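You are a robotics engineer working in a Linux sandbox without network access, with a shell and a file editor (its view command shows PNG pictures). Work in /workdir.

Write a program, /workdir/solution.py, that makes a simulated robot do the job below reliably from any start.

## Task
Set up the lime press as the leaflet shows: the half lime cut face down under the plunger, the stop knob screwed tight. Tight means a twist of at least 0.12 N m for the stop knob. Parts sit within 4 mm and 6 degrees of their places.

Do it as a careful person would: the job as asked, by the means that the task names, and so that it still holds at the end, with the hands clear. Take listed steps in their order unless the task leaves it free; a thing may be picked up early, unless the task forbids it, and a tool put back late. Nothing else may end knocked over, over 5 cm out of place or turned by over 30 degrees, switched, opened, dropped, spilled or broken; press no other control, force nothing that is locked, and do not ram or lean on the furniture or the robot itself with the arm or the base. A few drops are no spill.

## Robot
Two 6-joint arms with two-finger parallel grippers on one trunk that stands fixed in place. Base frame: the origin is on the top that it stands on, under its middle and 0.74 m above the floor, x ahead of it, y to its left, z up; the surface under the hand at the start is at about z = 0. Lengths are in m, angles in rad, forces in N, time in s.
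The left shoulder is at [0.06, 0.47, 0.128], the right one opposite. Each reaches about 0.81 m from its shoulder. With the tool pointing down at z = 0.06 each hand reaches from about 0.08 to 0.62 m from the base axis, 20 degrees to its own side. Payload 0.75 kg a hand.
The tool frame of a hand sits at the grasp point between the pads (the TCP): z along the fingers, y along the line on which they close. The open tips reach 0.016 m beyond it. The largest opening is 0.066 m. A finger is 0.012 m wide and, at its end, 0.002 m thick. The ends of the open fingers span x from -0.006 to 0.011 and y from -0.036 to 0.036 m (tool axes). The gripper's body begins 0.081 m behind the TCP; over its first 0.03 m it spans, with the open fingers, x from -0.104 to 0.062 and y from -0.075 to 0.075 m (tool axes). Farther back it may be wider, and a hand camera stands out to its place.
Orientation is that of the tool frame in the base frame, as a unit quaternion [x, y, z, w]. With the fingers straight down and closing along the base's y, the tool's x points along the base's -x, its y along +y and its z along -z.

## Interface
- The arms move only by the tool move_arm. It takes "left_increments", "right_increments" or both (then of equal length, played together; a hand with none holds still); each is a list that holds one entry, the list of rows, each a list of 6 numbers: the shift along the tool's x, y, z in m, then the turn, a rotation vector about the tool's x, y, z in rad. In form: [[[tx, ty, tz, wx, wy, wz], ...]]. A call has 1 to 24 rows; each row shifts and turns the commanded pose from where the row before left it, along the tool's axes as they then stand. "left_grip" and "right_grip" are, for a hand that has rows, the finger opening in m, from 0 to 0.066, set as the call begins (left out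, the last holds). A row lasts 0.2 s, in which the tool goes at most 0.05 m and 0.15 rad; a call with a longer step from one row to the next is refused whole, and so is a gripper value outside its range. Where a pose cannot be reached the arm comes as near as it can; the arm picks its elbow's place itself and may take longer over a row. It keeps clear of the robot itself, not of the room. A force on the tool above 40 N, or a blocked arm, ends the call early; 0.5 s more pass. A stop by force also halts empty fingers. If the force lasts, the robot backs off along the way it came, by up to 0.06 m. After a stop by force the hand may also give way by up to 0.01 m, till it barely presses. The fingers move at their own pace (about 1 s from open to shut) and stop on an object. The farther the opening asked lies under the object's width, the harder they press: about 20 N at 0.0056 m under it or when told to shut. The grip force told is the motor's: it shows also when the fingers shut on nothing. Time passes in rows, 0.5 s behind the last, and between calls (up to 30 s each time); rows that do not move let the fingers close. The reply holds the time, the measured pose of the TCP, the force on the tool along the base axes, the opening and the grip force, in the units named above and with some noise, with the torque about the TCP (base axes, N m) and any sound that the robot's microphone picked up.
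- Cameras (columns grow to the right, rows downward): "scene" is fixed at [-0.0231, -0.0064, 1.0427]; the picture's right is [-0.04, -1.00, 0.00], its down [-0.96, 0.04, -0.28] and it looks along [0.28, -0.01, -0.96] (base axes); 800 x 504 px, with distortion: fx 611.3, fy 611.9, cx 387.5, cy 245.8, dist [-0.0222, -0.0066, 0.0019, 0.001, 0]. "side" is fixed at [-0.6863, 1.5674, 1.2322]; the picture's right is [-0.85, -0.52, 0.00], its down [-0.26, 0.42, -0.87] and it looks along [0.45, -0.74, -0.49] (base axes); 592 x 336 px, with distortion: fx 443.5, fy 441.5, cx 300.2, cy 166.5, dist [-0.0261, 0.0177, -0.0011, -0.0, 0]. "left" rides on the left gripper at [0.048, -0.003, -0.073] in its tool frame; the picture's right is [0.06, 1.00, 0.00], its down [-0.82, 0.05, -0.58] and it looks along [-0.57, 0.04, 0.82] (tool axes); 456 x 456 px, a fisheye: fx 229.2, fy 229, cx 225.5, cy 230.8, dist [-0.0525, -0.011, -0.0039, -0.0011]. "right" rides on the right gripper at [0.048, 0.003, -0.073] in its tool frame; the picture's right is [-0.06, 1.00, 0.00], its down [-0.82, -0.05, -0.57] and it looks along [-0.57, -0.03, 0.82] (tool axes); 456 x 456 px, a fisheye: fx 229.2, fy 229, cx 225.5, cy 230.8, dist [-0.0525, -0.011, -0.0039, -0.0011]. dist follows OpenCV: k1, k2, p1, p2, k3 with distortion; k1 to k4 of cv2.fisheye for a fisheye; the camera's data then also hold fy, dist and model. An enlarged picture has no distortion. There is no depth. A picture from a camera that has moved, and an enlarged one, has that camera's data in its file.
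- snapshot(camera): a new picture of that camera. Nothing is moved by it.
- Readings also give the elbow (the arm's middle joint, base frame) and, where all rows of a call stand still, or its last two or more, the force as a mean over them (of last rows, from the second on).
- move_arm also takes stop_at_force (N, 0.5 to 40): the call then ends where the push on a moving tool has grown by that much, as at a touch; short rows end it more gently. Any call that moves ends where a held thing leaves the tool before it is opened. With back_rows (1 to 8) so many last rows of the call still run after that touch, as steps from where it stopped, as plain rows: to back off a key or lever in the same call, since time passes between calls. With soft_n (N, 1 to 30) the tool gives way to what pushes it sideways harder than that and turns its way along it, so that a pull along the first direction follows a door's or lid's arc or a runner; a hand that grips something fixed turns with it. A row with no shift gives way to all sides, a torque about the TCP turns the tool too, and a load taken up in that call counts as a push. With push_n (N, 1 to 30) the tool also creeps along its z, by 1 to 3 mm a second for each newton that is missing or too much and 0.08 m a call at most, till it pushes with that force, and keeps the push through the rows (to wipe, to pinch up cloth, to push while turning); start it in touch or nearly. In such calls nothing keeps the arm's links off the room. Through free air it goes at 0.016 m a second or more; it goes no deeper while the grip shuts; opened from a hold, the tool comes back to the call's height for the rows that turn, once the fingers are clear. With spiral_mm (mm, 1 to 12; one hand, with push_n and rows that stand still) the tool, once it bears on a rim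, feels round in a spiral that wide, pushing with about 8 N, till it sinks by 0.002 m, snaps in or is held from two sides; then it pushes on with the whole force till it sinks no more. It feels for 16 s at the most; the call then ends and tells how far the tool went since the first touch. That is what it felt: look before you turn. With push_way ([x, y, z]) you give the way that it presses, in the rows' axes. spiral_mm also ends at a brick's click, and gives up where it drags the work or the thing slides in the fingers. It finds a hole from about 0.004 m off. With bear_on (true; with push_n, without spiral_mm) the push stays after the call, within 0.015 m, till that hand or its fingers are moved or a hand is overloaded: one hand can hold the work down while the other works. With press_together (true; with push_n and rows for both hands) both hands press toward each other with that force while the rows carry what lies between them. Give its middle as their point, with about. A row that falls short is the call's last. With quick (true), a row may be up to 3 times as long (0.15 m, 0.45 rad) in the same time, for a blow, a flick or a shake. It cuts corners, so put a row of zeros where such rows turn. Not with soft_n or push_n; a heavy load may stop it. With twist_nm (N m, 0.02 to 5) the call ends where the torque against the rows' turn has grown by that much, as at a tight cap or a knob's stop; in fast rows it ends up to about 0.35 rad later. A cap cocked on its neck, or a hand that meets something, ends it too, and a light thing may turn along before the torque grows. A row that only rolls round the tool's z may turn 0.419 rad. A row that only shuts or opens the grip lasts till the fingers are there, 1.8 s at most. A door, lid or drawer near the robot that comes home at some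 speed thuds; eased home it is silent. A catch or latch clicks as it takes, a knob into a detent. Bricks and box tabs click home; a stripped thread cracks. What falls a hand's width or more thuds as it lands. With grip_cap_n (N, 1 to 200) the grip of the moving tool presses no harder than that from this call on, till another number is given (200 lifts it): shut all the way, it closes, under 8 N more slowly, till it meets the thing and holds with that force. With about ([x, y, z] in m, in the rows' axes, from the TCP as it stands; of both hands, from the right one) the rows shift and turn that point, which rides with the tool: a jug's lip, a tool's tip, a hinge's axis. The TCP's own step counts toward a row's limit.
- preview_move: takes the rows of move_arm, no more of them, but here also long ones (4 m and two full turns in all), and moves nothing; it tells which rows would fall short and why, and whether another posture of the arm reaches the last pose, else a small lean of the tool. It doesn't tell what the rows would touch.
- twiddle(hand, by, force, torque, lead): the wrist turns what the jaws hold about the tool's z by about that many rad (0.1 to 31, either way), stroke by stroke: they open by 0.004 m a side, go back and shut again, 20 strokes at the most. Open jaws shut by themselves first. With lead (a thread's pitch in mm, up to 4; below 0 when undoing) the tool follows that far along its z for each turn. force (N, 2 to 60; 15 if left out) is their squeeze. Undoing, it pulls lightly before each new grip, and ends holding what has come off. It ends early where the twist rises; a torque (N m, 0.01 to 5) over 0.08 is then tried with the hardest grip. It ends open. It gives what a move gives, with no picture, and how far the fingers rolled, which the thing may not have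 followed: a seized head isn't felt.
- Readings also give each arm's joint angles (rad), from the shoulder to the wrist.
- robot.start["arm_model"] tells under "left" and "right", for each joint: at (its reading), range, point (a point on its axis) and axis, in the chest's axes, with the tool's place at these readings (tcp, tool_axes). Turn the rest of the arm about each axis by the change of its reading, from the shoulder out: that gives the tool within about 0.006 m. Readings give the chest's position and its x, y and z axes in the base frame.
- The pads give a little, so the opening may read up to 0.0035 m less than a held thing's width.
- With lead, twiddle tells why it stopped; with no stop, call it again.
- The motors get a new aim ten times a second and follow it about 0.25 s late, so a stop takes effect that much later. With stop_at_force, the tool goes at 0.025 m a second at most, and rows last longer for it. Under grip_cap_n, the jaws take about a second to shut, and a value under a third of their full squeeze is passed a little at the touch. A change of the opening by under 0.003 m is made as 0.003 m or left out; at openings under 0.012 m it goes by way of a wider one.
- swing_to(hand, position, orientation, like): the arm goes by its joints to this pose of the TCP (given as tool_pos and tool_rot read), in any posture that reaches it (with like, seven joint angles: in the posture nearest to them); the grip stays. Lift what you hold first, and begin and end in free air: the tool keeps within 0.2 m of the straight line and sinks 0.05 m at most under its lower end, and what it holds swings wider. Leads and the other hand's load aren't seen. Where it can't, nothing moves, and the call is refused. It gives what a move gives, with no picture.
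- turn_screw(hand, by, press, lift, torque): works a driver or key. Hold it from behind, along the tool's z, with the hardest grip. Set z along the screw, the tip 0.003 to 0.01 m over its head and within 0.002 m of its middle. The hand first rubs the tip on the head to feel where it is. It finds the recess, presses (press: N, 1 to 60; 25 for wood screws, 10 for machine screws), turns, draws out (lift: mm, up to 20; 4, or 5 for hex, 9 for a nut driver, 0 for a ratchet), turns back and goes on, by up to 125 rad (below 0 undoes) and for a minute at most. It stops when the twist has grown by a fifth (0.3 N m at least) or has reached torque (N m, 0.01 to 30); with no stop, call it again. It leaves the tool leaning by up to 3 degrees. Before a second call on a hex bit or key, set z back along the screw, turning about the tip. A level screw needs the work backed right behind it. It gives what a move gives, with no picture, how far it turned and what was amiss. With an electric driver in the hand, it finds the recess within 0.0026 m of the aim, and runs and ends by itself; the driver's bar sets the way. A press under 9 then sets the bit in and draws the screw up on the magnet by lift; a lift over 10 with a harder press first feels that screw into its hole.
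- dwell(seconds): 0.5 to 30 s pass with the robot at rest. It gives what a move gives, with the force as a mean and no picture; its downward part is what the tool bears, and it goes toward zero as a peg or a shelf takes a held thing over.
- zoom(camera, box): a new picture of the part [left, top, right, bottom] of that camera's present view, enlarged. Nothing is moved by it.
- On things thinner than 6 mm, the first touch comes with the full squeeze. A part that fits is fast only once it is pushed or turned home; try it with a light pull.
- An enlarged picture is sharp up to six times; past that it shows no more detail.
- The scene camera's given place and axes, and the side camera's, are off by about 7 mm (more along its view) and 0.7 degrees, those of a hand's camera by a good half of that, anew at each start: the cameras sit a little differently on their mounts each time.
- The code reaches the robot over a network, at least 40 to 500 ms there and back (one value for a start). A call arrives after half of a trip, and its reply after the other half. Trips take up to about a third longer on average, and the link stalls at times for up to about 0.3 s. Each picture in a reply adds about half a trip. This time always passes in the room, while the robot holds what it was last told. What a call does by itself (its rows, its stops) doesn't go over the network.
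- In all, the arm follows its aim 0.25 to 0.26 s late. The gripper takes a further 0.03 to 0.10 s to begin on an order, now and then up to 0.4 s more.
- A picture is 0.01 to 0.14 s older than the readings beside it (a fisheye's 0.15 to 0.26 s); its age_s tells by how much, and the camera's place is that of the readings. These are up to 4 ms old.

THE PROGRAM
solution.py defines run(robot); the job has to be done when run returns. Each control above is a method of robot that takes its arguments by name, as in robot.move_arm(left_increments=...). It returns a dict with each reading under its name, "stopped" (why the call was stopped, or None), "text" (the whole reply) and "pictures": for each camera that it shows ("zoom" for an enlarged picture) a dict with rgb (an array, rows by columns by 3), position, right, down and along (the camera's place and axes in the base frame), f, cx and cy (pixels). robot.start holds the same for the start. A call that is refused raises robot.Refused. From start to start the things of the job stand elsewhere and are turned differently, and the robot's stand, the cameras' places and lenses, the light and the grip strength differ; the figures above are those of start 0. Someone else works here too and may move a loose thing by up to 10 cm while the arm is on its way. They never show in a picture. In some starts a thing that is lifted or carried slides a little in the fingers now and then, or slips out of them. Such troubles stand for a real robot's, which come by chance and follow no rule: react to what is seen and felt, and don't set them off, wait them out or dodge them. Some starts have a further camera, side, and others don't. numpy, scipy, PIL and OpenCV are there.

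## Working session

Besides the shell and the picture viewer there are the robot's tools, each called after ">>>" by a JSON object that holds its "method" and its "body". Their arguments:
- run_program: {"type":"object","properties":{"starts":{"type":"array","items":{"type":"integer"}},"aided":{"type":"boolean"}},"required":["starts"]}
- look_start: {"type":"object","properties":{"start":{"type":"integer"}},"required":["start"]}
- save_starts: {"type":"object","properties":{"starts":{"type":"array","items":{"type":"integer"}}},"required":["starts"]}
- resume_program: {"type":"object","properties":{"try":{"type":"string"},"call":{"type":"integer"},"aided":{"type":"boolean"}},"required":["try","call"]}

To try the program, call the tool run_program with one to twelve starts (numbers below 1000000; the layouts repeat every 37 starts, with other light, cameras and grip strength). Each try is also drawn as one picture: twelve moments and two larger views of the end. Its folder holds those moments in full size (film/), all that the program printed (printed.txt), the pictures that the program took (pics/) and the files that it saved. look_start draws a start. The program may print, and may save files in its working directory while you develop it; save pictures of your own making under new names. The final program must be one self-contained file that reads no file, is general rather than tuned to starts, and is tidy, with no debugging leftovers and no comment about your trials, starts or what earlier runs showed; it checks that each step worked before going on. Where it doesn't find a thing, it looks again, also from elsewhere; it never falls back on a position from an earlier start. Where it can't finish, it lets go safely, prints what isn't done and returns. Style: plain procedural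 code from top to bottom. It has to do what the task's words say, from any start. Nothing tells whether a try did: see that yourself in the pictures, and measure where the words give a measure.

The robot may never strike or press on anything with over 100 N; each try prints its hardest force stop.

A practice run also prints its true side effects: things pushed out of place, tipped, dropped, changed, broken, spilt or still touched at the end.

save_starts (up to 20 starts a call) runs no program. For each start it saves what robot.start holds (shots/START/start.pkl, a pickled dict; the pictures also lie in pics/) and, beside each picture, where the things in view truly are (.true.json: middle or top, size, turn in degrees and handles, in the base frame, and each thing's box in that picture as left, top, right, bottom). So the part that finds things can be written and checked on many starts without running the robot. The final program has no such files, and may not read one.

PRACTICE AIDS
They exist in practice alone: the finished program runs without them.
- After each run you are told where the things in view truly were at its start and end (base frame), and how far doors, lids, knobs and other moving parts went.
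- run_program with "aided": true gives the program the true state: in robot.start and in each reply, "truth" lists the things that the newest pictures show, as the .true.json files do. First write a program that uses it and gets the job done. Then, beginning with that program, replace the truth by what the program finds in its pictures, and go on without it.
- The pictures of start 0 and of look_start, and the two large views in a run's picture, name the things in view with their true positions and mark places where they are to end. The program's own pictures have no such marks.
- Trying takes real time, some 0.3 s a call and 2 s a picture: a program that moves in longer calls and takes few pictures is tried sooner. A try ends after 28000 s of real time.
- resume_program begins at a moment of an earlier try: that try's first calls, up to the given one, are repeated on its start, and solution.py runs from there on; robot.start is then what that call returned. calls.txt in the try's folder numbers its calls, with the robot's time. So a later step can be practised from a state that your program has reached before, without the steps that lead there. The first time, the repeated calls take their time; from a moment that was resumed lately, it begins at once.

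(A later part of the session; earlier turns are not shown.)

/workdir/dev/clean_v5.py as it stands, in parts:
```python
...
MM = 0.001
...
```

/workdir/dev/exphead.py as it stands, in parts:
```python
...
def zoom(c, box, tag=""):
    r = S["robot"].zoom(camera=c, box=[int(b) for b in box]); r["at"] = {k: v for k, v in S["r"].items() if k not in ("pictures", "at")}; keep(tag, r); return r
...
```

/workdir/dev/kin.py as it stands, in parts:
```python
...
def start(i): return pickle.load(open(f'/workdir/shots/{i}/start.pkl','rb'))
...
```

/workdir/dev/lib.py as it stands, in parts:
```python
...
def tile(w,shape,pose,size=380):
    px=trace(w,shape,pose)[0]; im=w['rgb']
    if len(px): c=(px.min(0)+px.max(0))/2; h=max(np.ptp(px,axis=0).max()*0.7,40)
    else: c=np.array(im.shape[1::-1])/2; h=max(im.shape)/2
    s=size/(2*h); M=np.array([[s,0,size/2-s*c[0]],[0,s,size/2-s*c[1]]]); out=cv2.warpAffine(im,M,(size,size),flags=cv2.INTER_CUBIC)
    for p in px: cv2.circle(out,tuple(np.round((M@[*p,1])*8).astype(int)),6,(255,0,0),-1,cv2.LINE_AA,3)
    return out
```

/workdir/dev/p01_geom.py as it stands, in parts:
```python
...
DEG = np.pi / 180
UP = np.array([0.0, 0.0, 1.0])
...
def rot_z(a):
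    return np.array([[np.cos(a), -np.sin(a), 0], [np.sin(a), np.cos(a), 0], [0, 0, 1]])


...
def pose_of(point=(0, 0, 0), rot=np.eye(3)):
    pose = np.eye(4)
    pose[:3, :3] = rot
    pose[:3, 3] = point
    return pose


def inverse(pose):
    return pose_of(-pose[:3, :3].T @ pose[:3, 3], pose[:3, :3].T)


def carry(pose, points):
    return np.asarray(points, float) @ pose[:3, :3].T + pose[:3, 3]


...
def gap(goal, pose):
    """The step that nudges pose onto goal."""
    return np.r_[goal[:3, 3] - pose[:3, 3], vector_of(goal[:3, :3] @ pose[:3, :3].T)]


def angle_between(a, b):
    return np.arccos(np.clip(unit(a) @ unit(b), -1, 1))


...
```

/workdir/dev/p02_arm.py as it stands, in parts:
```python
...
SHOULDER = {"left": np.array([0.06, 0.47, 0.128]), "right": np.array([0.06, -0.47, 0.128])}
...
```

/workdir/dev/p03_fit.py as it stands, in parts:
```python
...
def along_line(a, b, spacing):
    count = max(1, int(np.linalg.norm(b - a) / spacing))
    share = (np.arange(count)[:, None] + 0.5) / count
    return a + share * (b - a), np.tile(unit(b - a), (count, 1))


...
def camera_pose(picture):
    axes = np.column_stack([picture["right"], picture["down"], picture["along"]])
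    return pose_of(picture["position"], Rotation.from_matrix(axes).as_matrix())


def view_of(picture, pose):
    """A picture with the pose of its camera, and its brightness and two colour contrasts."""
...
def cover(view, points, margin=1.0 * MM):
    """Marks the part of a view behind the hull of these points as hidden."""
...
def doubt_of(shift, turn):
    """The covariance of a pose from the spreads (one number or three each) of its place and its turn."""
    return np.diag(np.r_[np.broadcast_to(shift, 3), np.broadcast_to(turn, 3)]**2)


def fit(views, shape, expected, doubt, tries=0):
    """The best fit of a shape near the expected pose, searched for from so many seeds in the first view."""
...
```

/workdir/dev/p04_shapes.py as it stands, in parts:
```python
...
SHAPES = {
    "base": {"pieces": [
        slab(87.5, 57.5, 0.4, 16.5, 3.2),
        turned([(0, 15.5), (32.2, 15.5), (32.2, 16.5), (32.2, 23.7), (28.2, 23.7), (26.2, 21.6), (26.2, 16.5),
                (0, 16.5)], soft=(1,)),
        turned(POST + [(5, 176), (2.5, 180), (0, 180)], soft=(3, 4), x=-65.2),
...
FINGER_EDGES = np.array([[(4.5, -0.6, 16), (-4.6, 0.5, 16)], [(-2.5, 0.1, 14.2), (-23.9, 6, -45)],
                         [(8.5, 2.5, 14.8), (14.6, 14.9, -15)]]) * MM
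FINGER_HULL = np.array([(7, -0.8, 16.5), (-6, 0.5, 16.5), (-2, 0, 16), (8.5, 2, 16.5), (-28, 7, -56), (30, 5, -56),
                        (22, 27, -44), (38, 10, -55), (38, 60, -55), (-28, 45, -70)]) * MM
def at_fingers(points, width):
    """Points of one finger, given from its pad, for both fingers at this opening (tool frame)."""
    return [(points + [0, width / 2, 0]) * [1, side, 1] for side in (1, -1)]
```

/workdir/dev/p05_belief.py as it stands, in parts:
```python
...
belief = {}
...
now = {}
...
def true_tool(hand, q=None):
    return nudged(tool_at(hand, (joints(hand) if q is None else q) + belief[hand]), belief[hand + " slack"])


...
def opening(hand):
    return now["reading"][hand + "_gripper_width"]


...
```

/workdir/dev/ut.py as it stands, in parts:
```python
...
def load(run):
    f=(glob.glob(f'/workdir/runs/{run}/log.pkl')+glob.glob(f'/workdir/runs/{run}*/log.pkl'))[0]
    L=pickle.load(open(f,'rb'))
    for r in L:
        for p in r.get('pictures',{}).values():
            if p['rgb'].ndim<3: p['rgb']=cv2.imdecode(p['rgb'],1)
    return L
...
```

```bash
cd /workdir/dev; ./L 076 800 1100 "." | grep -vE "fit .* board|anchor" | head -90
```

```text
 807.3 c7 travel True miss [0.1 -2.2 1.7] [0.2 0.1 -0. ] at [226.4 27. 246.6] F [-0.3, 0.1, 1.0] 
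 807.3 #2 c8 fit base share 0.76 n 285 step [0.1 -1.5 0.4] [-0.2 0.1 0.2] | vs truth [-0.4 -3.6 -0.1] tilt 0.2/0.0
 807.3 #3 c8 fit lime share 0.87 n 38 step [-0.6 0.6 0.5] [0.3 0.1 0. ] | vs truth [-0.3 -2.6 -0.2] tilt 0.4/0.0
 807.3 c8 see_in_place lime True 
 807.3 c8 is_seated lime True miss [-0.6 0.6 0.4] tilt 0.3 
 807.3 #4 c9 fit base share 0.76 n 285 step [0. -0.2 0.2] [-0.1 0.1 0. ] | vs truth [-0.2 -3.3 -0.3] tilt 0.1/0.0
 816.1 c11 travel True miss [2.2 0.4 -2.5] [0.2 -0.1 0.2] at [297.8 -430.4 382.5] F [4.6, 1.3, 5.1] 
 817.0 #5 c14 fit scene bar share 0.79 n 515 step [-0.1 0.2 0.4] [0. 0. -0.] | vs truth [-1.1 -4.9 4.3] tilt 0.3/0.0
 817.0 c14 make_out bar True tilt 0 / 0 (5s)
 817.0 c14 find True (7s)
 830.2 c15 travel True miss [-0.4 1.1 0.3] [0. -0.1 -0. ] at [314.6 -463.5 143.2] F [1.4, 0.5, 4.0] 
 830.2 #6 c16 fit base share 0.00 n 0 step [0. 0. 0.] [0. 0. 0.] | vs truth [-0.2 -3.2 -0.5] tilt 0.0/0.0
 830.2 #7 c17 fit bar share 0.79 n 244 step [-0. 0. 0.1] [0. -0. -0.] | vs truth [-3.7 1.1 4.3] tilt 0.2/0.0
 830.2 c17 make_out bar True tilt 0 / 0 (4s)
 830.2 c17 study bar True tilt 0 / 0 (5s)
 830.2 c17 relocate bar (12s)
 830.2 c17 take_stock (15s)
 830.2 CHECKPOINT again 220
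 830.2 c17 is_seated bar False miss [115.9 -526.7 -125.7] tilt 0.0 
 836.3 c18 set_fingers 59.6 -> 59.4 F 0.0 
 836.3 c18 best_grip bar cost 1.35 tilt 30 az -59 
 851.6 c21 travel True miss [0.4 -1.1 -1.2] [-0.4 0.2 0.1] at [317. -430.2 132.6] F [6.7, 2.0, -0.6] 
 851.6 #8 c22 fit board share 0.16 n 104 step [1.3 0.9 1.1] [0.2 -0.1 -0. ] | vs truth [1.2 -4. 1.1] tilt 0.2/0.0
 851.6 #9 c22 fit bar share 0.77 n 167 step [1.3 3.2 -0. ] [-0.6 0.7 0.4] | vs truth [-1.7 5.4 -0. ] tilt 0.9/0.0
 851.6 #10 c23 fit bar share 0.72 n 283 step [0.3 1.1 1.4] [0.6 -0.1 -0.3] | vs truth [-1.6 5.9 1.4] tilt 0.6/0.0
 851.6 c23 best_grip bar cost 1.26 tilt 30 az -59 
 855.6 c24 travel True miss [0.6 -1.3 -0. ] [-0.4 0. 0.2] at [319. -426.3 94.8] F [1.3, 0.3, 4.3] 
 855.6 #11 c25 fit board share 0.12 n 97 step [-1.5 -0.3 -0.8] [-0.1 0. 0.3] | vs truth [-1.8 -5.1 -0.8] tilt 0.1/0.0
 855.6 #12 c25 fit bar share 0.81 n 231 step [-0.9 0.1 0.9] [0.1 0.3 0. ] | vs truth [-2. 5.5 0.9] tilt 0.4/0.0
 855.6 #13 c26 fit bar share 0.79 n 379 step [-0.2 1. 1.8] [0.2 0.2 -0.1] | vs truth [-1.9 6.2 1.8] tilt 0.6/0.0
 855.6 c26 settle True miss [0.2 -1.4 0.8] [-0.2 0.3 0.1] at [318.9 -426.3 94. ] F [1.3, 0.3, 4.3] 
 858.5 c27 glide True miss [-0.1 -0.3 -0.1] [0.1 -0.2 0.1] at [319.3 -427.5 70.8] F [1.1, 0.6, 3.7] 
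 860.1 c28 glide True miss [-0.1 0.3 -0.4] [0.2 -0.3 -0.1] at [319.2 -428.1 60.2] F [0.5, 0.9, 3.8] 
 860.1 c28 settle True miss [-0.1 0.3 -0.4] [0.2 -0.3 -0.1] at [319.2 -428.1 60.2] F [0.5, 0.9, 3.8] 
 863.9 c30 set_fingers 0.0 -> 38.4 F 15.5 
 866.3 c31 glide True miss [0.9 1.2 2. ] [-0.1 -0.3 0.6] at [318.5 -429.2 93.1] F [0.9, -0.9, -8.4] 
 866.3 #14 c32 fit bar share 0.77 n 177 step [2. 1.8 2.4] [0.6 0.2 0.3] | vs truth [-1.6 5.7 1.3] tilt 0.9/1.0
 866.3 c32 look_at_held True tip in part [-1.7 3.8 44.8] tilt 30.6 roll -0.5 
 866.3 c32 pick bar True (5s)
 876.9 STOPPED move_arm stopped in row 23 (right hand): the held thing left the tool
 883.2 c34 travel False miss [-79.7 62.8 4.6] [9.3 -5.7 32.6] at [286.5 25.3 254.8] F [1.6, 3.4, 3.4] (4s)
 883.2 c34 bring bar (4s)
 885.3 c35 set_fingers 48.6 -> 48.6 F 0.0 
 887.7 c36 glide True miss [0.2 1.7 -6.4] [-0.7 0.5 -0.1] at [288.7 22.6 296. ] F [-7.5, -12.7, -8.2] 
 887.7 c36 let_go 
 887.7 c36 put_down 
 887.7 c36 set_in_place bar False (10s)
 895.9 c39 travel True miss [1. 0.2 -0.7] [0.2 -0.2 -0.1] at [299. -430.2 380.7] F [5.5, 0.7, 5.9] 
 896.8 #15 c41 fit scene base share 0.80 n 205 step [-0.4 0.6 0.1] [0. -0. -0.2] | vs truth [-0.9 -2.7 -0.5] tilt 0.0/0.0
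 906.2 c43 travel True miss [1.3 -0.1 2.9] [0.6 0. -0.2] at [207.7 -15.5 221.1] F [0.2, 0.6, 3.0] 
 906.2 #17 c44 fit base share 0.70 n 356 step [-0.8 -2.7 -1. ] [-0.1 0.1 -0. ] | vs truth [-1.5 -5.2 -1.5] tilt 0.1/0.0
 906.2 #18 c44 fit lime share 0.91 n 41 step [-0.8 -0.3 0.5] [0.4 0.3 0. ] | vs truth [-1.5 -5.1 -0.2] tilt 0.5/0.0
 906.2 c44 see_in_place lime True 
 906.2 c44 is_seated lime True miss [-0.8 -0.2 0.4] tilt 0.5 
 906.2 #19 c45 fit base share 0.71 n 344 step [0.1 0.3 -0.1] [0. 0. 0.] | vs truth [-1.1 -4.5 -0.6] tilt 0.0/0.0
 915.5 c47 travel True miss [0.8 0.9 -0.2] [-0.2 0.3 0. ] at [299.2 -430.9 380.2] F [0.2, 1.2, -5.8] 
 916.4 #20 c50 fit scene bar share 0.68 n 478 step [-1.2 -0.2 5.8] [1.4 0.1 0.2] | vs truth [-3.2 -4.3 6.4] tilt 89.5/90.0
 916.4 c50 make_out bar True tilt 90 / 90 (7s)
 916.4 c50 find True (9s)
 934.7 c52 travel True miss [-0.1 1. 2.9] [0.3 -0. -0.1] at [303.1 -75.4 114. ] F [1.8, 1.9, 4.1] 
 934.7 #21 c53 fit base share 0.69 n 267 step [2. -0.6 -0.7] [-0.1 -0.1 -0.2] | vs truth [0.7 -5. -1.2] tilt 0.1/0.0
 934.7 #22 c54 fit bar share 0.71 n 328 step [-0.1 -0.7 4.9] [3.7 0.1 0.2] | vs truth [-0.4 -8.2 1.8] tilt 88.5/90.0
 934.7 c54 make_out bar True tilt 88 / 90 (5s)
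 934.7 c54 study bar True tilt 88 / 90 (7s)
 934.7 c54 relocate bar (17s)
 934.7 c54 take_stock (21s)
 934.7 CHECKPOINT again2 257
 934.7 c54 is_seated bar False miss [97.4 -83.2 -103.5] tilt 88.2 
 942.3 c55 set_fingers 59.6 -> 59.7 F 0.0 
 942.3 c55 best_grip bar cost 3.89 tilt 70 az -162 (19s)
 972.1 c57 travel True miss [0.9 -0.6 -0.9] [0. -0.1 0.1] at [260.1 -41.1 116.7] F [0.5, 1.9, 4.3] 
 972.1 #23 c58 fit board share 0.94 n 49 step [0.5 -2.6 0.2] [-0.1 -0. -0.2] | vs truth [0.1 -7.6 0.2] tilt 0.1/0.0
 972.1 #24 c58 fit bar share 0.76 n 223 step [1.9 1.2 2.3] [3.9 -0.3 0.3] | vs truth [0.8 -4.5 0.6] tilt 89.8/90.0
 972.1 #25 c59 fit bar share 0.57 n 347 step [-0.1 0.3 -0. ] [0.2 -0.1 -0.1] | vs truth [0.6 -3.7 -1.5] tilt 90.3/90.0
 972.1 c59 best_grip bar cost 4.09 tilt 50 az -161 (16s)
 998.5 c61 travel True miss [1.4 0.3 -0.3] [0. 0.1 0.2] at [252.2 -20.9 62.9] F [0.9, 2.4, 3.7] 
 998.5 #26 c62 fit board share 0.68 n 48 step [-1.9 -3. 0.6] [-0.1 0.1 0.3] | vs truth [-2.2 -9.4 0.6] tilt 0.1/0.0
 998.5 #27 c62 fit bar share 0.75 n 216 step [-4.3 -3.8 0.3] [-0. 0.4 0.3] | vs truth [-3.6 -8. -0.3] tilt 89.9/90.0
 998.5 #28 c63 fit bar share 0.59 n 348 step [-0.4 -0.1 0.2] [-0.4 1.1 0.3] | vs truth [-2.5 -7. 0.2] tilt 88.9/90.0
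1001.9 c64 settle True miss [0.1 0.9 0.2] [0.3 -0. -0.2] at [250.8 -24.5 63.5] F [-0.2, 1.1, 3.0] 
1003.8 c65 glide True miss [1.4 0.4 1. ] [0. -0. -0.1] at [247.2 -17.7 39.6] F [-0.9, -8.3, 1.2] 
1005.5 c66 glide True miss [0.8 -1.7 0. ] [-0.2 -0.2 -0.4] at [246.9 -12.7 30. ] F [-2.3, -6.4, 2.2] 
1012.9 c69 settle True miss [2. -0.7 0.4] [-0.2 -0.1 -0.4] at [245.7 -13.7 29.7] F [0.2, 2.1, 3.2] 
1016.8 c71 set_fingers 0.0 -> 39.0 F 15.2 
1019.8 c72 glide True miss [-2.4 3.9 5.1] [0.4 -0.4 1.2] at [251.4 -26.9 58.2] F [3.7, 8.6, -6.1] 
1019.8 #29 c73 fit bar share 0.18 n 395 step [0.8 1.6 -0.1] [2. 0.1 0.8] | vs truth [-0.8 -4.1 7.1] tilt 89.2/63.0
1019.8 #30 c73 fit bar share 0.35 n 284 step [-3.7 1.4 -17.2] [-3.8 4.3 -0.4] | vs truth [-5.4 -3.5 -6.8] tilt 83.4/63.0
1019.8 #31 c73 fit bar share 0.80 n 274 step [-4.8 -1.2 -19.6] [-9.2 24. 4.2] | vs truth [-2.5 -7.4 1.6] tilt 62.9/63.0
1019.8 c73 look_at_held True tip in part [-3.4 -7. 45.2] tilt 24.5 roll -3.6 
1019.8 c73 pick bar True (43s)
```

```bash
cd /workdir/dev; ./L 076 1019.9 1100 "." | grep -vE "fit .* board|anchor" | head -40; grep -l "left the tool" ../runs/*/debug.txt | wc -l; ls ../runs/*/debug.txt | wc -l; for f in $(grep -l "left the tool" ../runs/*/debug.txt); do echo -n "$(echo $f | cut -d/ -f3): "; awk '/ pick right/{p=$5} / best_grip right/{p=$5} /left the tool/{printf "%s@%d ", p, $1}' $f; echo; done
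```

```text
1027.0 c74 travel False miss [194. -264.2 6.5] [46. 59.4 -106.8] at [298.1 -75.4 87.4] F [0.2, 0.2, 0.0] 
1029.1 c75 set_fingers 48.6 -> 48.9 F 0.1 
1031.3 c76 glide True miss [-1. -0.7 -3.6] [-0.5 0.2 -0.1] at [302.9 -83.5 125. ] F [0.8, -0.7, -5.0] 
1031.3 c76 let_go 
1031.3 c76 put_down 
1031.3 c76 set_in_place bar False (45s)
22
124
020_start3: collar@124 
022_start4: @806 
026_start2: strainer@240 bar@682 
029_start11: strainer@292 lime@431 
029_start2: knob@1086 
029_start8: bar@365 
031_start11: lime@392 
031_start2: strainer@268 knob@632 
035_start56: lime@300 
035_start58: strainer@222 bar@413 
035_start61: glass@128 lime@481 
036_start73: glass@142 collar@282 strainer@452 
040_start72: knob@1132 
040_start73: lime@283 
040_start77: knob@897 
040_start82: bar@402 
041_start78: @866 
042_start78: @554 @808 
048_start396: lime@419 
062_start474: lime@260 
075_start526: glass@85 bar@537 
076_start526: bar@876 bar@1019 
```

```bash
cd /workdir; cat > solution.py <<'EOF'
def run(robot):
    print({k: v for k, v in robot.start.items() if k.startswith("right") or k in ("stopped", "time")})
    r = robot.snapshot(camera="right")
    robot.zoom(camera="right", box=[100, 80, 360, 340])
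    import numpy as np
    for cam in ("side", "scene"):
        p = robot.snapshot(camera=cam)["pictures"][cam]
        d = np.array([0.32, -0.43, 0.05]) - p["position"]
        u, v = p["cx"] + p["f"] * (d @ p["right"]) / (d @ p["along"]), p["cy"] + p["f"] * (d @ p["down"]) / (d @ p["along"])
        robot.zoom(camera=cam, box=[u - 30, v - 25, u + 30, v + 25])
EOF
```

```text
(no output)
```

>>> {"method": "resume_program", "body": {"try": "074_start526", "call": 324}}

```text
start 526: the program ran to its end; ended at 859 s after 6 calls; force stops 0; side effects: press bar is still touched; picture: runs/077_start526/film.png
truly, at the start (base frame, m): lime press base middle [0.204, 0.095, 0.092], turned -47.0 degrees; juice glass middle [0.353, -0.011, 0.03], turned -98.0 degrees; drip collar middle [0.157, -0.287, 0.016], turned 7.0 degrees; pip strainer middle [0.259, -0.336, 0.017], turned -30.0 degrees; half lime middle [0.318, -0.149, 0.023], turned 65.0 degrees; plunger bar middle [0.448, -0.186, 0.032], turned -81.0 degrees; stop knob middle [0.326, -0.213, 0.024], turned 11.0 degrees; press board middle [0.285, -0.2, 0.005], turned -90.0 degrees; lime press leaflet middle [0.562, 0.145, 0.133], turned -87.0 degrees
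truly, at the end (base frame, m): lime press base middle [0.204, 0.095, 0.092], turned -47.0 degrees; juice glass middle [0.204, 0.095, 0.048], turned -150.0 degrees; drip collar middle [0.204, 0.094, 0.082], turned -130.0 degrees; pip strainer middle [0.204, 0.095, 0.095], turned 153.0 degrees; half lime middle [0.203, 0.095, 0.113], turned 66.0 degrees; plunger bar middle [0.326, -0.438, 0.032], turned -30.0 degrees; stop knob middle [0.326, -0.213, 0.024], turned 11.0 degrees; press board middle [0.285, -0.2, 0.005], turned -90.0 degrees
{'stopped': None, 'time': 857.3, 'right_tool_pos': [0.3294, -0.426, 0.0629], 'right_tool_rot': [0.696, 0.606, -0.302, 0.241], 'right_force': [-1.0, 0.5, 4.6], 'right_mean force': [-1.25, 0.54, 4.91], 'right_ft_torque': [0.13, -0.13, 0.04], 'right_gripper_width': 0.0378, 'right_gripper_force': 16.8, 'right_joint angles': [0.557, 0.232, 0.0, 2.082, -0.559, 1.449, 2.517], 'right_elbow': [0.1679, -0.4028, 0.4058], "right joints allow a turn about the tool's z of": [0.524, -5.585]}
```

```bash
cd /workdir; python3 - <<'EOF'
import cv2,glob,numpy as np
d=sorted(glob.glob('/workdir/runs/*'))[-1]
fs=sorted(glob.glob(d+'/pics/*zoom.png'))[-3:]
ims=[cv2.imread(f) for f in fs]; print(d,[i.shape for i in ims])
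ims=[cv2.resize(i,None,fx=420/i.shape[0],fy=420/i.shape[0]) for i in ims]
cv2.imwrite('/tmp/a.png',np.hstack(ims))
EOF
```

```text
/workdir/runs/077_start526 [(456, 456, 3), (335, 592, 3), (506, 800, 3)]
```

View /tmp/a.png

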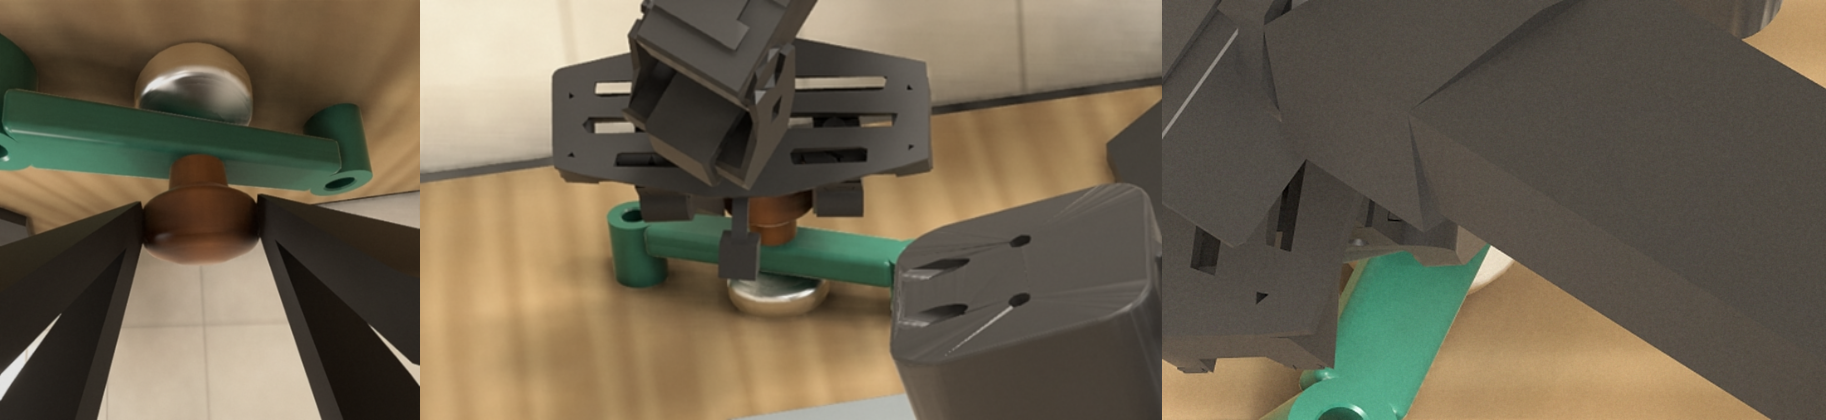

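>>> {"method": "resume_program", "body": {"try": "074_start526", "call": 325}}

```text
start 526: the program ran to its end; ended at 861 s after 6 calls; force stops 0; side effects: press bar is still touched; picture: runs/078_start526/film.png
truly, at the start (base frame, m): lime press base middle [0.204, 0.095, 0.092], turned -47.0 degrees; juice glass middle [0.353, -0.011, 0.03], turned -98.0 degrees; drip collar middle [0.157, -0.287, 0.016], turned 7.0 degrees; pip strainer middle [0.259, -0.336, 0.017], turned -30.0 degrees; half lime middle [0.318, -0.149, 0.023], turned 65.0 degrees; plunger bar middle [0.448, -0.186, 0.032], turned -81.0 degrees; stop knob middle [0.326, -0.213, 0.024], turned 11.0 degrees; press board middle [0.285, -0.2, 0.005], turned -90.0 degrees; lime press leaflet middle [0.562, 0.145, 0.133], turned -87.0 degrees
truly, at the end (base frame, m): lime press base middle [0.204, 0.095, 0.092], turned -47.0 degrees; juice glass middle [0.204, 0.095, 0.048], turned -150.0 degrees; drip collar middle [0.204, 0.094, 0.082], turned -130.0 degrees; pip strainer middle [0.204, 0.095, 0.095], turned 153.0 degrees; half lime middle [0.203, 0.095, 0.113], turned 66.0 degrees; plunger bar middle [0.325, -0.442, 0.032], turned -30.0 degrees; stop knob middle [0.326, -0.213, 0.024], turned 11.0 degrees; press board middle [0.285, -0.2, 0.005], turned -90.0 degrees
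{'stopped': 'stopped in row 5 (right hand): the held thing left the tool; the commanded pose is now the measured one', 'time': 859.3, 'right_tool_pos': [0.3291, -0.4277, 0.0823], 'right_tool_rot': [0.697, 0.605, -0.302, 0.238], 'right_force': [-1.9, -1.4, 1.2], 'right_ft_torque': [0.15, -0.06, 0.02], 'right_gripper_width': 0.0129, 'right_gripper_force': 0.0, 'right_joint angles': [0.552, 0.187, 0.0, 2.066, -0.553, 1.499, 2.482], 'right_elbow': [0.157, -0.41, 0.4122], "right joints allow a turn about the tool's z of": [0.524, -5.411]}
```

```bash
cd /workdir/dev; cat lib.py | head -40; ls ../runs/077_start526/pics | tail -14; python3 - <<'EOF'
import glob,json,pickle,numpy as np,cv2
exec(open('/workdir/dev/clean_v5.py').read())
np.set_printoptions(precision=1, suppress=True)
n,b,s,a,room=pickle.load(open('/workdir/runs/075_start526/cp_bar.pkl','rb'))
mount=a['right']['mount']; print(mount[:3,3]/MM)
f=sorted(glob.glob('/workdir/runs/077_start526/pics/*_right.png'))[-1]
J=json.load(open(f[:-4]+'.json')); print(J)
EOF
```

```text
import glob
exec(''.join(open(p).read() for p in sorted(glob.glob('/workdir/dev/p[0-9]*_*.py'))))
from ut import *
np.set_printoptions(precision=1,suppress=True,linewidth=220)
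def run_dir(r): return (glob.glob(f'/workdir/runs/{r}')+glob.glob(f'/workdir/runs/{r}*'))[0]
def load_cp(r,tag):
    n,b,s,a,room=pickle.load(open(run_dir(r)+f'/cp_{tag}.pkl','rb'))
    belief.clear(); belief.update(b); spread[:]=s; arms.update({h: dict({"missed": []}, **v) for h, v in a.items()}); now.update(room=room[0],placed=room[1])
def load_view(r,k):
    v=pickle.load(open(run_dir(r)+'/views.pkl','rb'))[k]
    belief.clear(); belief.update(v['belief']); now['reading']=v['reading']
    for h in v['held']: arms[h]['held']=v['held'][h]
    return v
def names_of(leaving_out=()):
    held=[a['held'][0] for a in arms.values() if a['held']]
    return [n+str(i) for n in BODIES for i,b in enumerate(BODIES[n]) if n in belief and n not in leaving_out and n not in held]+['table','foot','foot2','trunk','s1','s2','s3','s4','wall','leaflet','x']
def audit(hand,path,width,every=1):
    skin=hand_skin(width,arms[hand]['held']); things=solids(); N=names_of()
    for q in path[::every]:
        c=clearances(hand,q,skin,things); k=np.argmin(c); t=true_tool(hand,q)
        elbow,wrist,_,_=links_at(hand,q+belief[hand]); pts=np.concatenate([carry(t,skin),np.linspace(wrist,elbow,10)])
        j=np.argmin(distances(things,pts)[k])
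        print(t[:3,3]/MM,'q',q.round(2).tolist(),N[k],'%.1f'%(c[k]/MM),skin[j]/MM if j<len(skin) else 'arm')
def rebuild(v):
    """A saved view, ready for fitting again."""
    belief.clear(); belief.update({k:b.copy() for k,b in v['belief'].items()}); now['reading']=v['reading']
    w=view_of(dict(v,rgb=cv2.imdecode(v['png'],1)),v['pose']); w['open']=cv2.imdecode(v['mask'],0); name=v['name']
    w['blockers']=[({"pieces": SHAPES["base"]["pieces"][1:]} if o=="base" else SHAPES[o], belief[o]) for o in SHAPES if o in belief and o not in (name,"board") and name in belief and np.linalg.norm(gap(belief[o],belief[name])[:3])<0.28]
    return w
def all_views(r): return pickle.load(open(run_dir(r)+'/views.pkl','rb'))
def tile(w,shape,pose,size=380):
    px=trace(w,shape,pose)[0]; im=w['rgb']
    if len(px): c=(px.min(0)+px.max(0))/2; h=max(np.ptp(px,axis=0).max()*0.7,40)
    else: c=np.array(im.shape[1::-1])/2; h=max(im.shape)/2
    s=size/(2*h); M=np.array([[s,0,size/2-s*c[0]],[0,s,size/2-s*c[1]]]); out=cv2.warpAffine(im,M,(size,size),flags=cv2.INTER_CUBIC)
    for p in px: cv2.circle(out,tuple(np.round((M@[*p,1])*8).astype(int)),6,(255,0,0),-1,cv2.LINE_AA,3)
    return out
378_right.json
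378_right.png
379_zoom.json
379_zoom.png
380_side.json
380_side.png
381_zoom.json
381_zoom.png
382_scene.json
382_scene.png
383_zoom.json
383_zoom.png
[ 40.1   5.2 -67.2]
{'position': [0.3463, -0.3432, 0.0804], 'right': [0.9809, -0.1939, 0.0108], 'down': [-0.042, -0.1573, 0.9867], 'along': [-0.1896, -0.9684, -0.1624], 'f': 229.2, 'cx': 225.5, 'cy': 230.8, 'fy': 229.0, 'dist': [-0.0525, -0.011, -0.0039, -0.0011], 'model': 'fisheye', 'age_s': 0.222}
```

```bash
cd /workdir/dev; python3 - <<'EOF'
from lib import *
import json
n,b,s,a,room=pickle.load(open('/workdir/runs/075_start526/cp_bar.pkl','rb'))
mount=a['right']['mount']
f='/workdir/runs/077_start526/pics/378_right.png'
J=json.load(open(f[:-4]+'.json')); J['rgb']=cv2.imread(f)[...,::-1].copy()
tool=pose_of([0.3294,-0.426,0.0629],Rotation.from_quat([0.696,0.606,-0.302,0.241]).as_matrix())
v=view_of(J,mount)
edges=np.concatenate(at_fingers(FINGER_EDGES,0.0378))
fingers={"marks":[along_line(a,b,1.5*MM) for a,b in edges],"faint":0.05}
fp,sh,_=fit([v],fingers,np.eye(4),doubt_of(5*MM,0.3*DEG),30); print('fingers',gap(fp,np.eye(4))[:3]/MM,sh)
t1=tile(v,fingers,np.eye(4),600)
for finger in at_fingers(FINGER_HULL,0.0378): cover(v,finger)
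best=None
for yaw in (-30,-12,0):
    exp=inverse(tool)@pose_of([0.326,-0.435,0.002],rot_z(yaw*DEG))
    p,sh,_=fit([v],SHAPES['bar'],exp,doubt_of(5*MM,6*DEG),40)
    if best is None or sh>best[1]: best=p,sh
p,sh=best; G=inverse(p); print(sh,'tip in part',carry(G,[0,0,0.015])/MM,'pad point',carry(G,[0.00495,0,0.015])/MM,'tilt',angle_between(G[:3,2],-UP)/DEG, 'y axis',G[:3,1].round(3).tolist(),'z',G[:3,2].round(3).tolist())
cv2.imwrite('/tmp/a.png',np.hstack([t1,tile(v,SHAPES['bar'],p,600)])[...,::-1])
EOF
grep -h -B3 "pick right bar True" ../runs/0[3-7]*/debug.txt | grep look_at_held | awk '{print}' | sed 's/.*tip in part//' | head -70 | tr '\n' '|'
```

```text
fingers [ 2.4  2.8 -8.2] 0.865681899993506
0.7466946336541329 tip in part [-1.4 -4.7 46.7] pad point [-2.5 -1.4 43.2] tilt 44.35030115009511 y axis [0.948, 0.317, 0.007] z [0.227, -0.661, -0.715]
 [ 2.4  0.4 44.1] tilt 29.5 roll 0.2 | [ 2.3 -0.1 44.3] tilt 24.4 roll 0.1 | [ 2.8  0.5 43.7] tilt 24.9 roll 0.5 | [ 5.6  0.5 47.1] tilt 39.1 roll -0.8 | [ 1.6 -0.  44.1] tilt 19.6 roll 0.3 | [-3.6 -2.3 45.4] tilt 34.9 roll -0.2 | [ 2.5  0.6 46.1] tilt 33.7 roll -0.2 | [-0.4 -4.3 44.5] tilt 20.0 roll -0.4 | [ 4.1  2.2 45.8] tilt 30.0 roll -0.4 | [-2.3  1.9 44.1] tilt 24.9 roll 0.3 | [ 0.7 -8.7 51.6] tilt 90.3 roll -1.8 | [ 1.8 -0.3 43.5] tilt 19.1 roll 0.1 | [-1.9 -0.  45.1] tilt 25.1 roll 0.2 | [ 2.2 -0.1 44.9] tilt 24.5 roll 0.2 | [ 3.2  2.1 45.2] tilt 29.6 roll -0.1 | [ 2.5  0.2 44.3] tilt 19.9 roll 0.3 | [ 5.2  0.1 43.5] tilt 29.8 roll 0.3 | [ 3.2  1.9 44.8] tilt 29.5 roll -0.2 | [ 0.8  4.5 46.1] tilt 30.0 roll 0.0 | [ 2.8  0.3 44.6] tilt 25.1 roll 0.2 | [ 1.1 -6.5 49.1] tilt 74.0 roll 0.9 | [ 2.8  0.2 44.8] tilt 19.3 roll -0.2 | [ 4.3  1.3 44.7] tilt 29.7 roll -0.1 | [-1.1 -4.4 44.3] tilt 38.9 roll 0.0 | [ 0.7  0.3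 44.2] tilt 14.9 roll 0.1 | [ 2.2  0.7 45. ] tilt 29.0 roll 1.0 | [ 3.9  0.1 43. ] tilt 25.2 roll 0.4 | [ 4.8 -0.4 45.3] tilt 29.9 roll 0.1 | [ 0.4  0.1 43.7] tilt 19.8 roll 0.4 | [ 5.3 -0.6 46.4] tilt 39.9 roll 0.2 | [ 3.6  0.1 44.9] tilt 24.7 roll 0.9 | [ 1.9 -0.  45.2] tilt 20.0 roll -0.4 | [-3.3  0.5 45.4] tilt 34.5 roll -0.2 | [ 3.2  0.1 46.8] tilt 34.6 roll 0.4 | [ 4.4  0.5 45.7] tilt 34.0 roll 0.9 | [ 0.  -2.9 45.6] tilt 34.3 roll 0.1 | [-0.4  3.4 46.2] tilt 29.5 roll -0.0 | [ 4.3  1.3 44.4] tilt 30.0 roll 0.1 | [ 1.9  0.3 43.6] tilt 20.0 roll -0.0 | [ 3.8 -0.1 46.2] tilt 34.2 roll -0.2 | [ 3.3  0.4 43.9] tilt 33.6 roll 0.6 | [-2.8 -1.8 46.7] tilt 34.6 roll -0.1 | [-0.4  3.2 45.9] tilt 29.5 roll -0.0 | [ 2.7  0.3 45.6] tilt 20.2 roll 0.2 | [ 2.3  0.2 44.1] tilt 19.3 roll 0.4 | [ 0.5 -2.4 45.4] tilt 29.5 roll -0.2 | [ 2.9  0.8 44.8] tilt 25.7 roll 0.1 | [ 6.1 -1.5 59.7] tilt 39.5 roll 1.0 | [ 3.   2.2 44. ] tilt 35.1 roll 0.3 | [ 2.1  0.6 45.4] tilt 24.2 roll 0.1 | [ 3.5 -0.  44.6] tilt 29.5 roll 0.1 | [-2.4 -0.1 46.9] tilt 25.3 roll -0.0 | [ 0.6 -4.6 46.3] tilt 29.6 roll -0.0 | [ 4.2 -1.2 46.7] tilt 39.9 roll 0.3 | [ 2.9 -0.1 43.5] tilt 24.3 roll 0.2 | [ 2.4 -0.1 43.5] tilt 19.2 roll -0.0 | [ 2.5 -0.3 44.3] tilt 29.4 roll -2.0 | [-1.  -0.3 42.9] tilt 10.5 roll 0.0 | [ 3.4 -0.4 44.8] tilt 29.9 roll 0.4 | [ 3.7 -0.5 44.9] tilt 39.9 roll 0.2 | [ 5.2  0.5 46.6] tilt 39.4 roll -0.1 | [ 3.6 -0.1 47.2] tilt 34.8 roll 0.4 | [ 3.3  0.7 46.5] tilt 39.5 roll 0.0 | [ 2.3  0.4 44. ] tilt 25.2 roll 0.2 | [ 3.8  0.4 46.5] tilt 34.0 roll -0.6 | [ 0.2 -3.6 48.3] tilt 34.4 roll 0.2 | [ 3.3  0.1 43.9] tilt 29.3 roll 0.5 | [ 2.2 -2.8 49.2] tilt 40.2 roll -1.4 | [-3.6 -3.3 45.9] tilt 40.0 roll 0.1 | [-1.7  3.8 44.8] tilt 30.6 roll -0.5 |
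```

View /tmp/a.png

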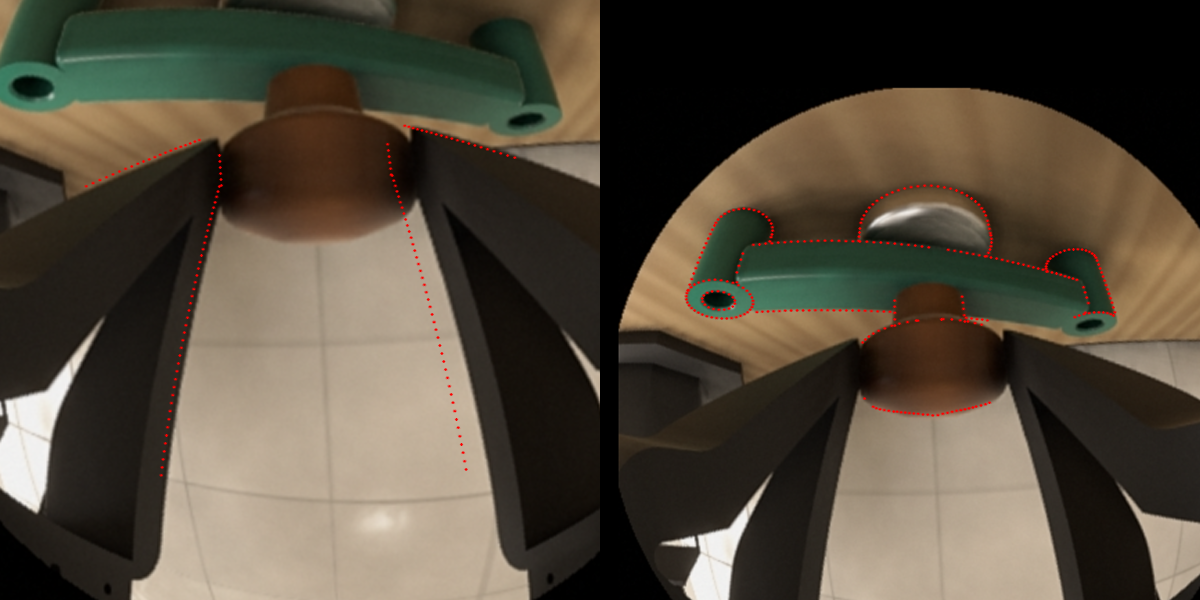

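>>> {"method": "save_starts", "body": {"starts": [526,517,518,535,502,474]}}

```text
shots/526: start.pkl, pics/000_scene.true.json, pics/000_right.true.json, pics/000_left.true.json, pics/000_side.true.json
shots/517: start.pkl, pics/000_scene.true.json, pics/000_right.true.json, pics/000_left.true.json, pics/000_side.true.json
shots/518: start.pkl, pics/000_scene.true.json, pics/000_right.true.json, pics/000_left.true.json, pics/000_side.true.json
shots/535: start.pkl, pics/000_scene.true.json, pics/000_right.true.json, pics/000_left.true.json, pics/000_side.true.json
shots/502: start.pkl, pics/000_scene.true.json, pics/000_right.true.json, pics/000_left.true.json, pics/000_side.true.json
shots/474: start.pkl, pics/000_scene.true.json, pics/000_right.true.json, pics/000_left.true.json, pics/000_side.true.json
```

```bash
cd /workdir/dev; ls ../shots | wc -l; cat > m1.py <<'EOF'
from lib import *
import os
out=[]
for s in sorted(map(int,os.listdir('/workdir/shots'))):
    try: S=pickle.load(open(f'/workdir/shots/{s}/start.pkl','rb'))
    except Exception: continue
    now['reading']=S; row=[]
    for hand in SHOULDER:
        belief[hand]=np.zeros(6); belief[hand+' slack']=np.zeros(6)
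        picture=S['pictures'][hand]
        mount=inverse(true_tool(hand))@camera_pose(picture)
        edges=np.concatenate(at_fingers(FINGER_EDGES,opening(hand)))
        fingers={"marks":[along_line(a,b,1.5*MM) for a,b in edges],"faint":0.05}
        v=view_of(picture,mount)
        seen,sh,_=fit([v],fingers,np.eye(4),doubt_of(5*MM,0.3*DEG),30)
        out.append((s,hand,*(seen[:3,3]/MM),sh))
        if s in (526,517): cv2.imwrite(f'/tmp/m_{s}_{hand}.png',tile(v,fingers,seen,560)[...,::-1])
A=np.array([o[2:] for o in out]); print(len(A),'mean',A.mean(0),'sd',A.std(0))
for o in out:
    if np.linalg.norm(o[2:5])>8 or o[5]<0.75 or o[0]>400: print(o[0],o[1],np.array(o[2:5]),'%.2f'%o[5])
cv2.imwrite('/tmp/a.png',np.hstack([cv2.imread(f'/tmp/m_{s}_{h}.png') for s,h in ((526,'right'),(526,'left'),(517,'right'))]))
EOF
python3 m1.py
```

```text
103
206 mean [ 0.2  0.4 -0.6  0.9] sd [3.6 2.4 4.  0.1]
0 left [ 8.5 -1.1 -8.7] 0.94
1 right [ 9.6 -2.9 -8.5] 0.95
2 right [-5.3  3.4  7. ] 0.96
4 right [-3.3  2.1  8.1] 0.97
5 left [ 5.9  3.1 -5.5] 0.95
14 right [-6.8  1.7  7.8] 0.97
22 left [-8.6 -1.  -2. ] 0.95
24 left [-8.2 -0.5  3.7] 0.96
24 right [ 3.2  2.6 -7.1] 0.94
26 left [ 6.9  3.7 -6. ] 0.88
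200 right [ 6.9 -2.1 -8.8] 0.96
202 left [-8.2  1.7  5.4] 0.90
202 right [-4.6 -4.7 -5.2] 0.93
206 left [-5.9  2.1 11.4] 0.97
208 left [ 5.7  1.3 -5.6] 0.96
211 right [ 3.9 -5.1 -5.8] 0.96
213 right [ 9.9 -2.6 -2.5] 0.58
214 left [-1.3 -3.1 -8. ] 0.92
214 right [ 7.   0.4 -5.7] 0.94
219 right [ 2.  -1.5 -9.8] 0.96
221 left [ 9.1 -0.  -3.6] 0.97
223 right [ 1.3 -8.   2.6] 0.94
224 left [ 9.2 -0.7 -8.5] 0.92
225 right [ 2.7  2.5 -7.9] 0.96
227 right [ 1.9  1.6 -8. ] 0.96
229 right [-3.8  5.2  7.3] 0.95
232 left [-3.8 -2.8  7.3] 0.95
242 right [-2.2  0.6  7.7] 0.97
244 right [-2.   3.6  7.7] 0.95
248 left [ 5.8 -2.4  4.1] 0.53
254 right [ 4.1  1.5 -8.3] 0.95
256 right [ 6.6  0.7 -6.1] 0.95
474 left [2.4 1.8 3.4] 0.93
474 right [-4.1 -0.9  3.7] 0.95
502 left [ 0.7 -1.6 -5.3] 0.94
502 right [ 2.6 -2.8 -1.9] 0.95
517 left [-2.4 -0.5 -1.9] 0.95
517 right [-2.2  0.9  6.8] 0.97
518 left [ 2.7 -0.1 -3.3] 0.97
518 right [-1.3 -2.2  1.1] 0.92
526 left [ 0.8 -0.1  1.1] 0.93
526 right [ 7.  -1.7 -5.6] 0.56
535 left [-4.1  2.5 -6.3] 0.97
535 right [-3.9 -0.8  5.6] 0.97
```

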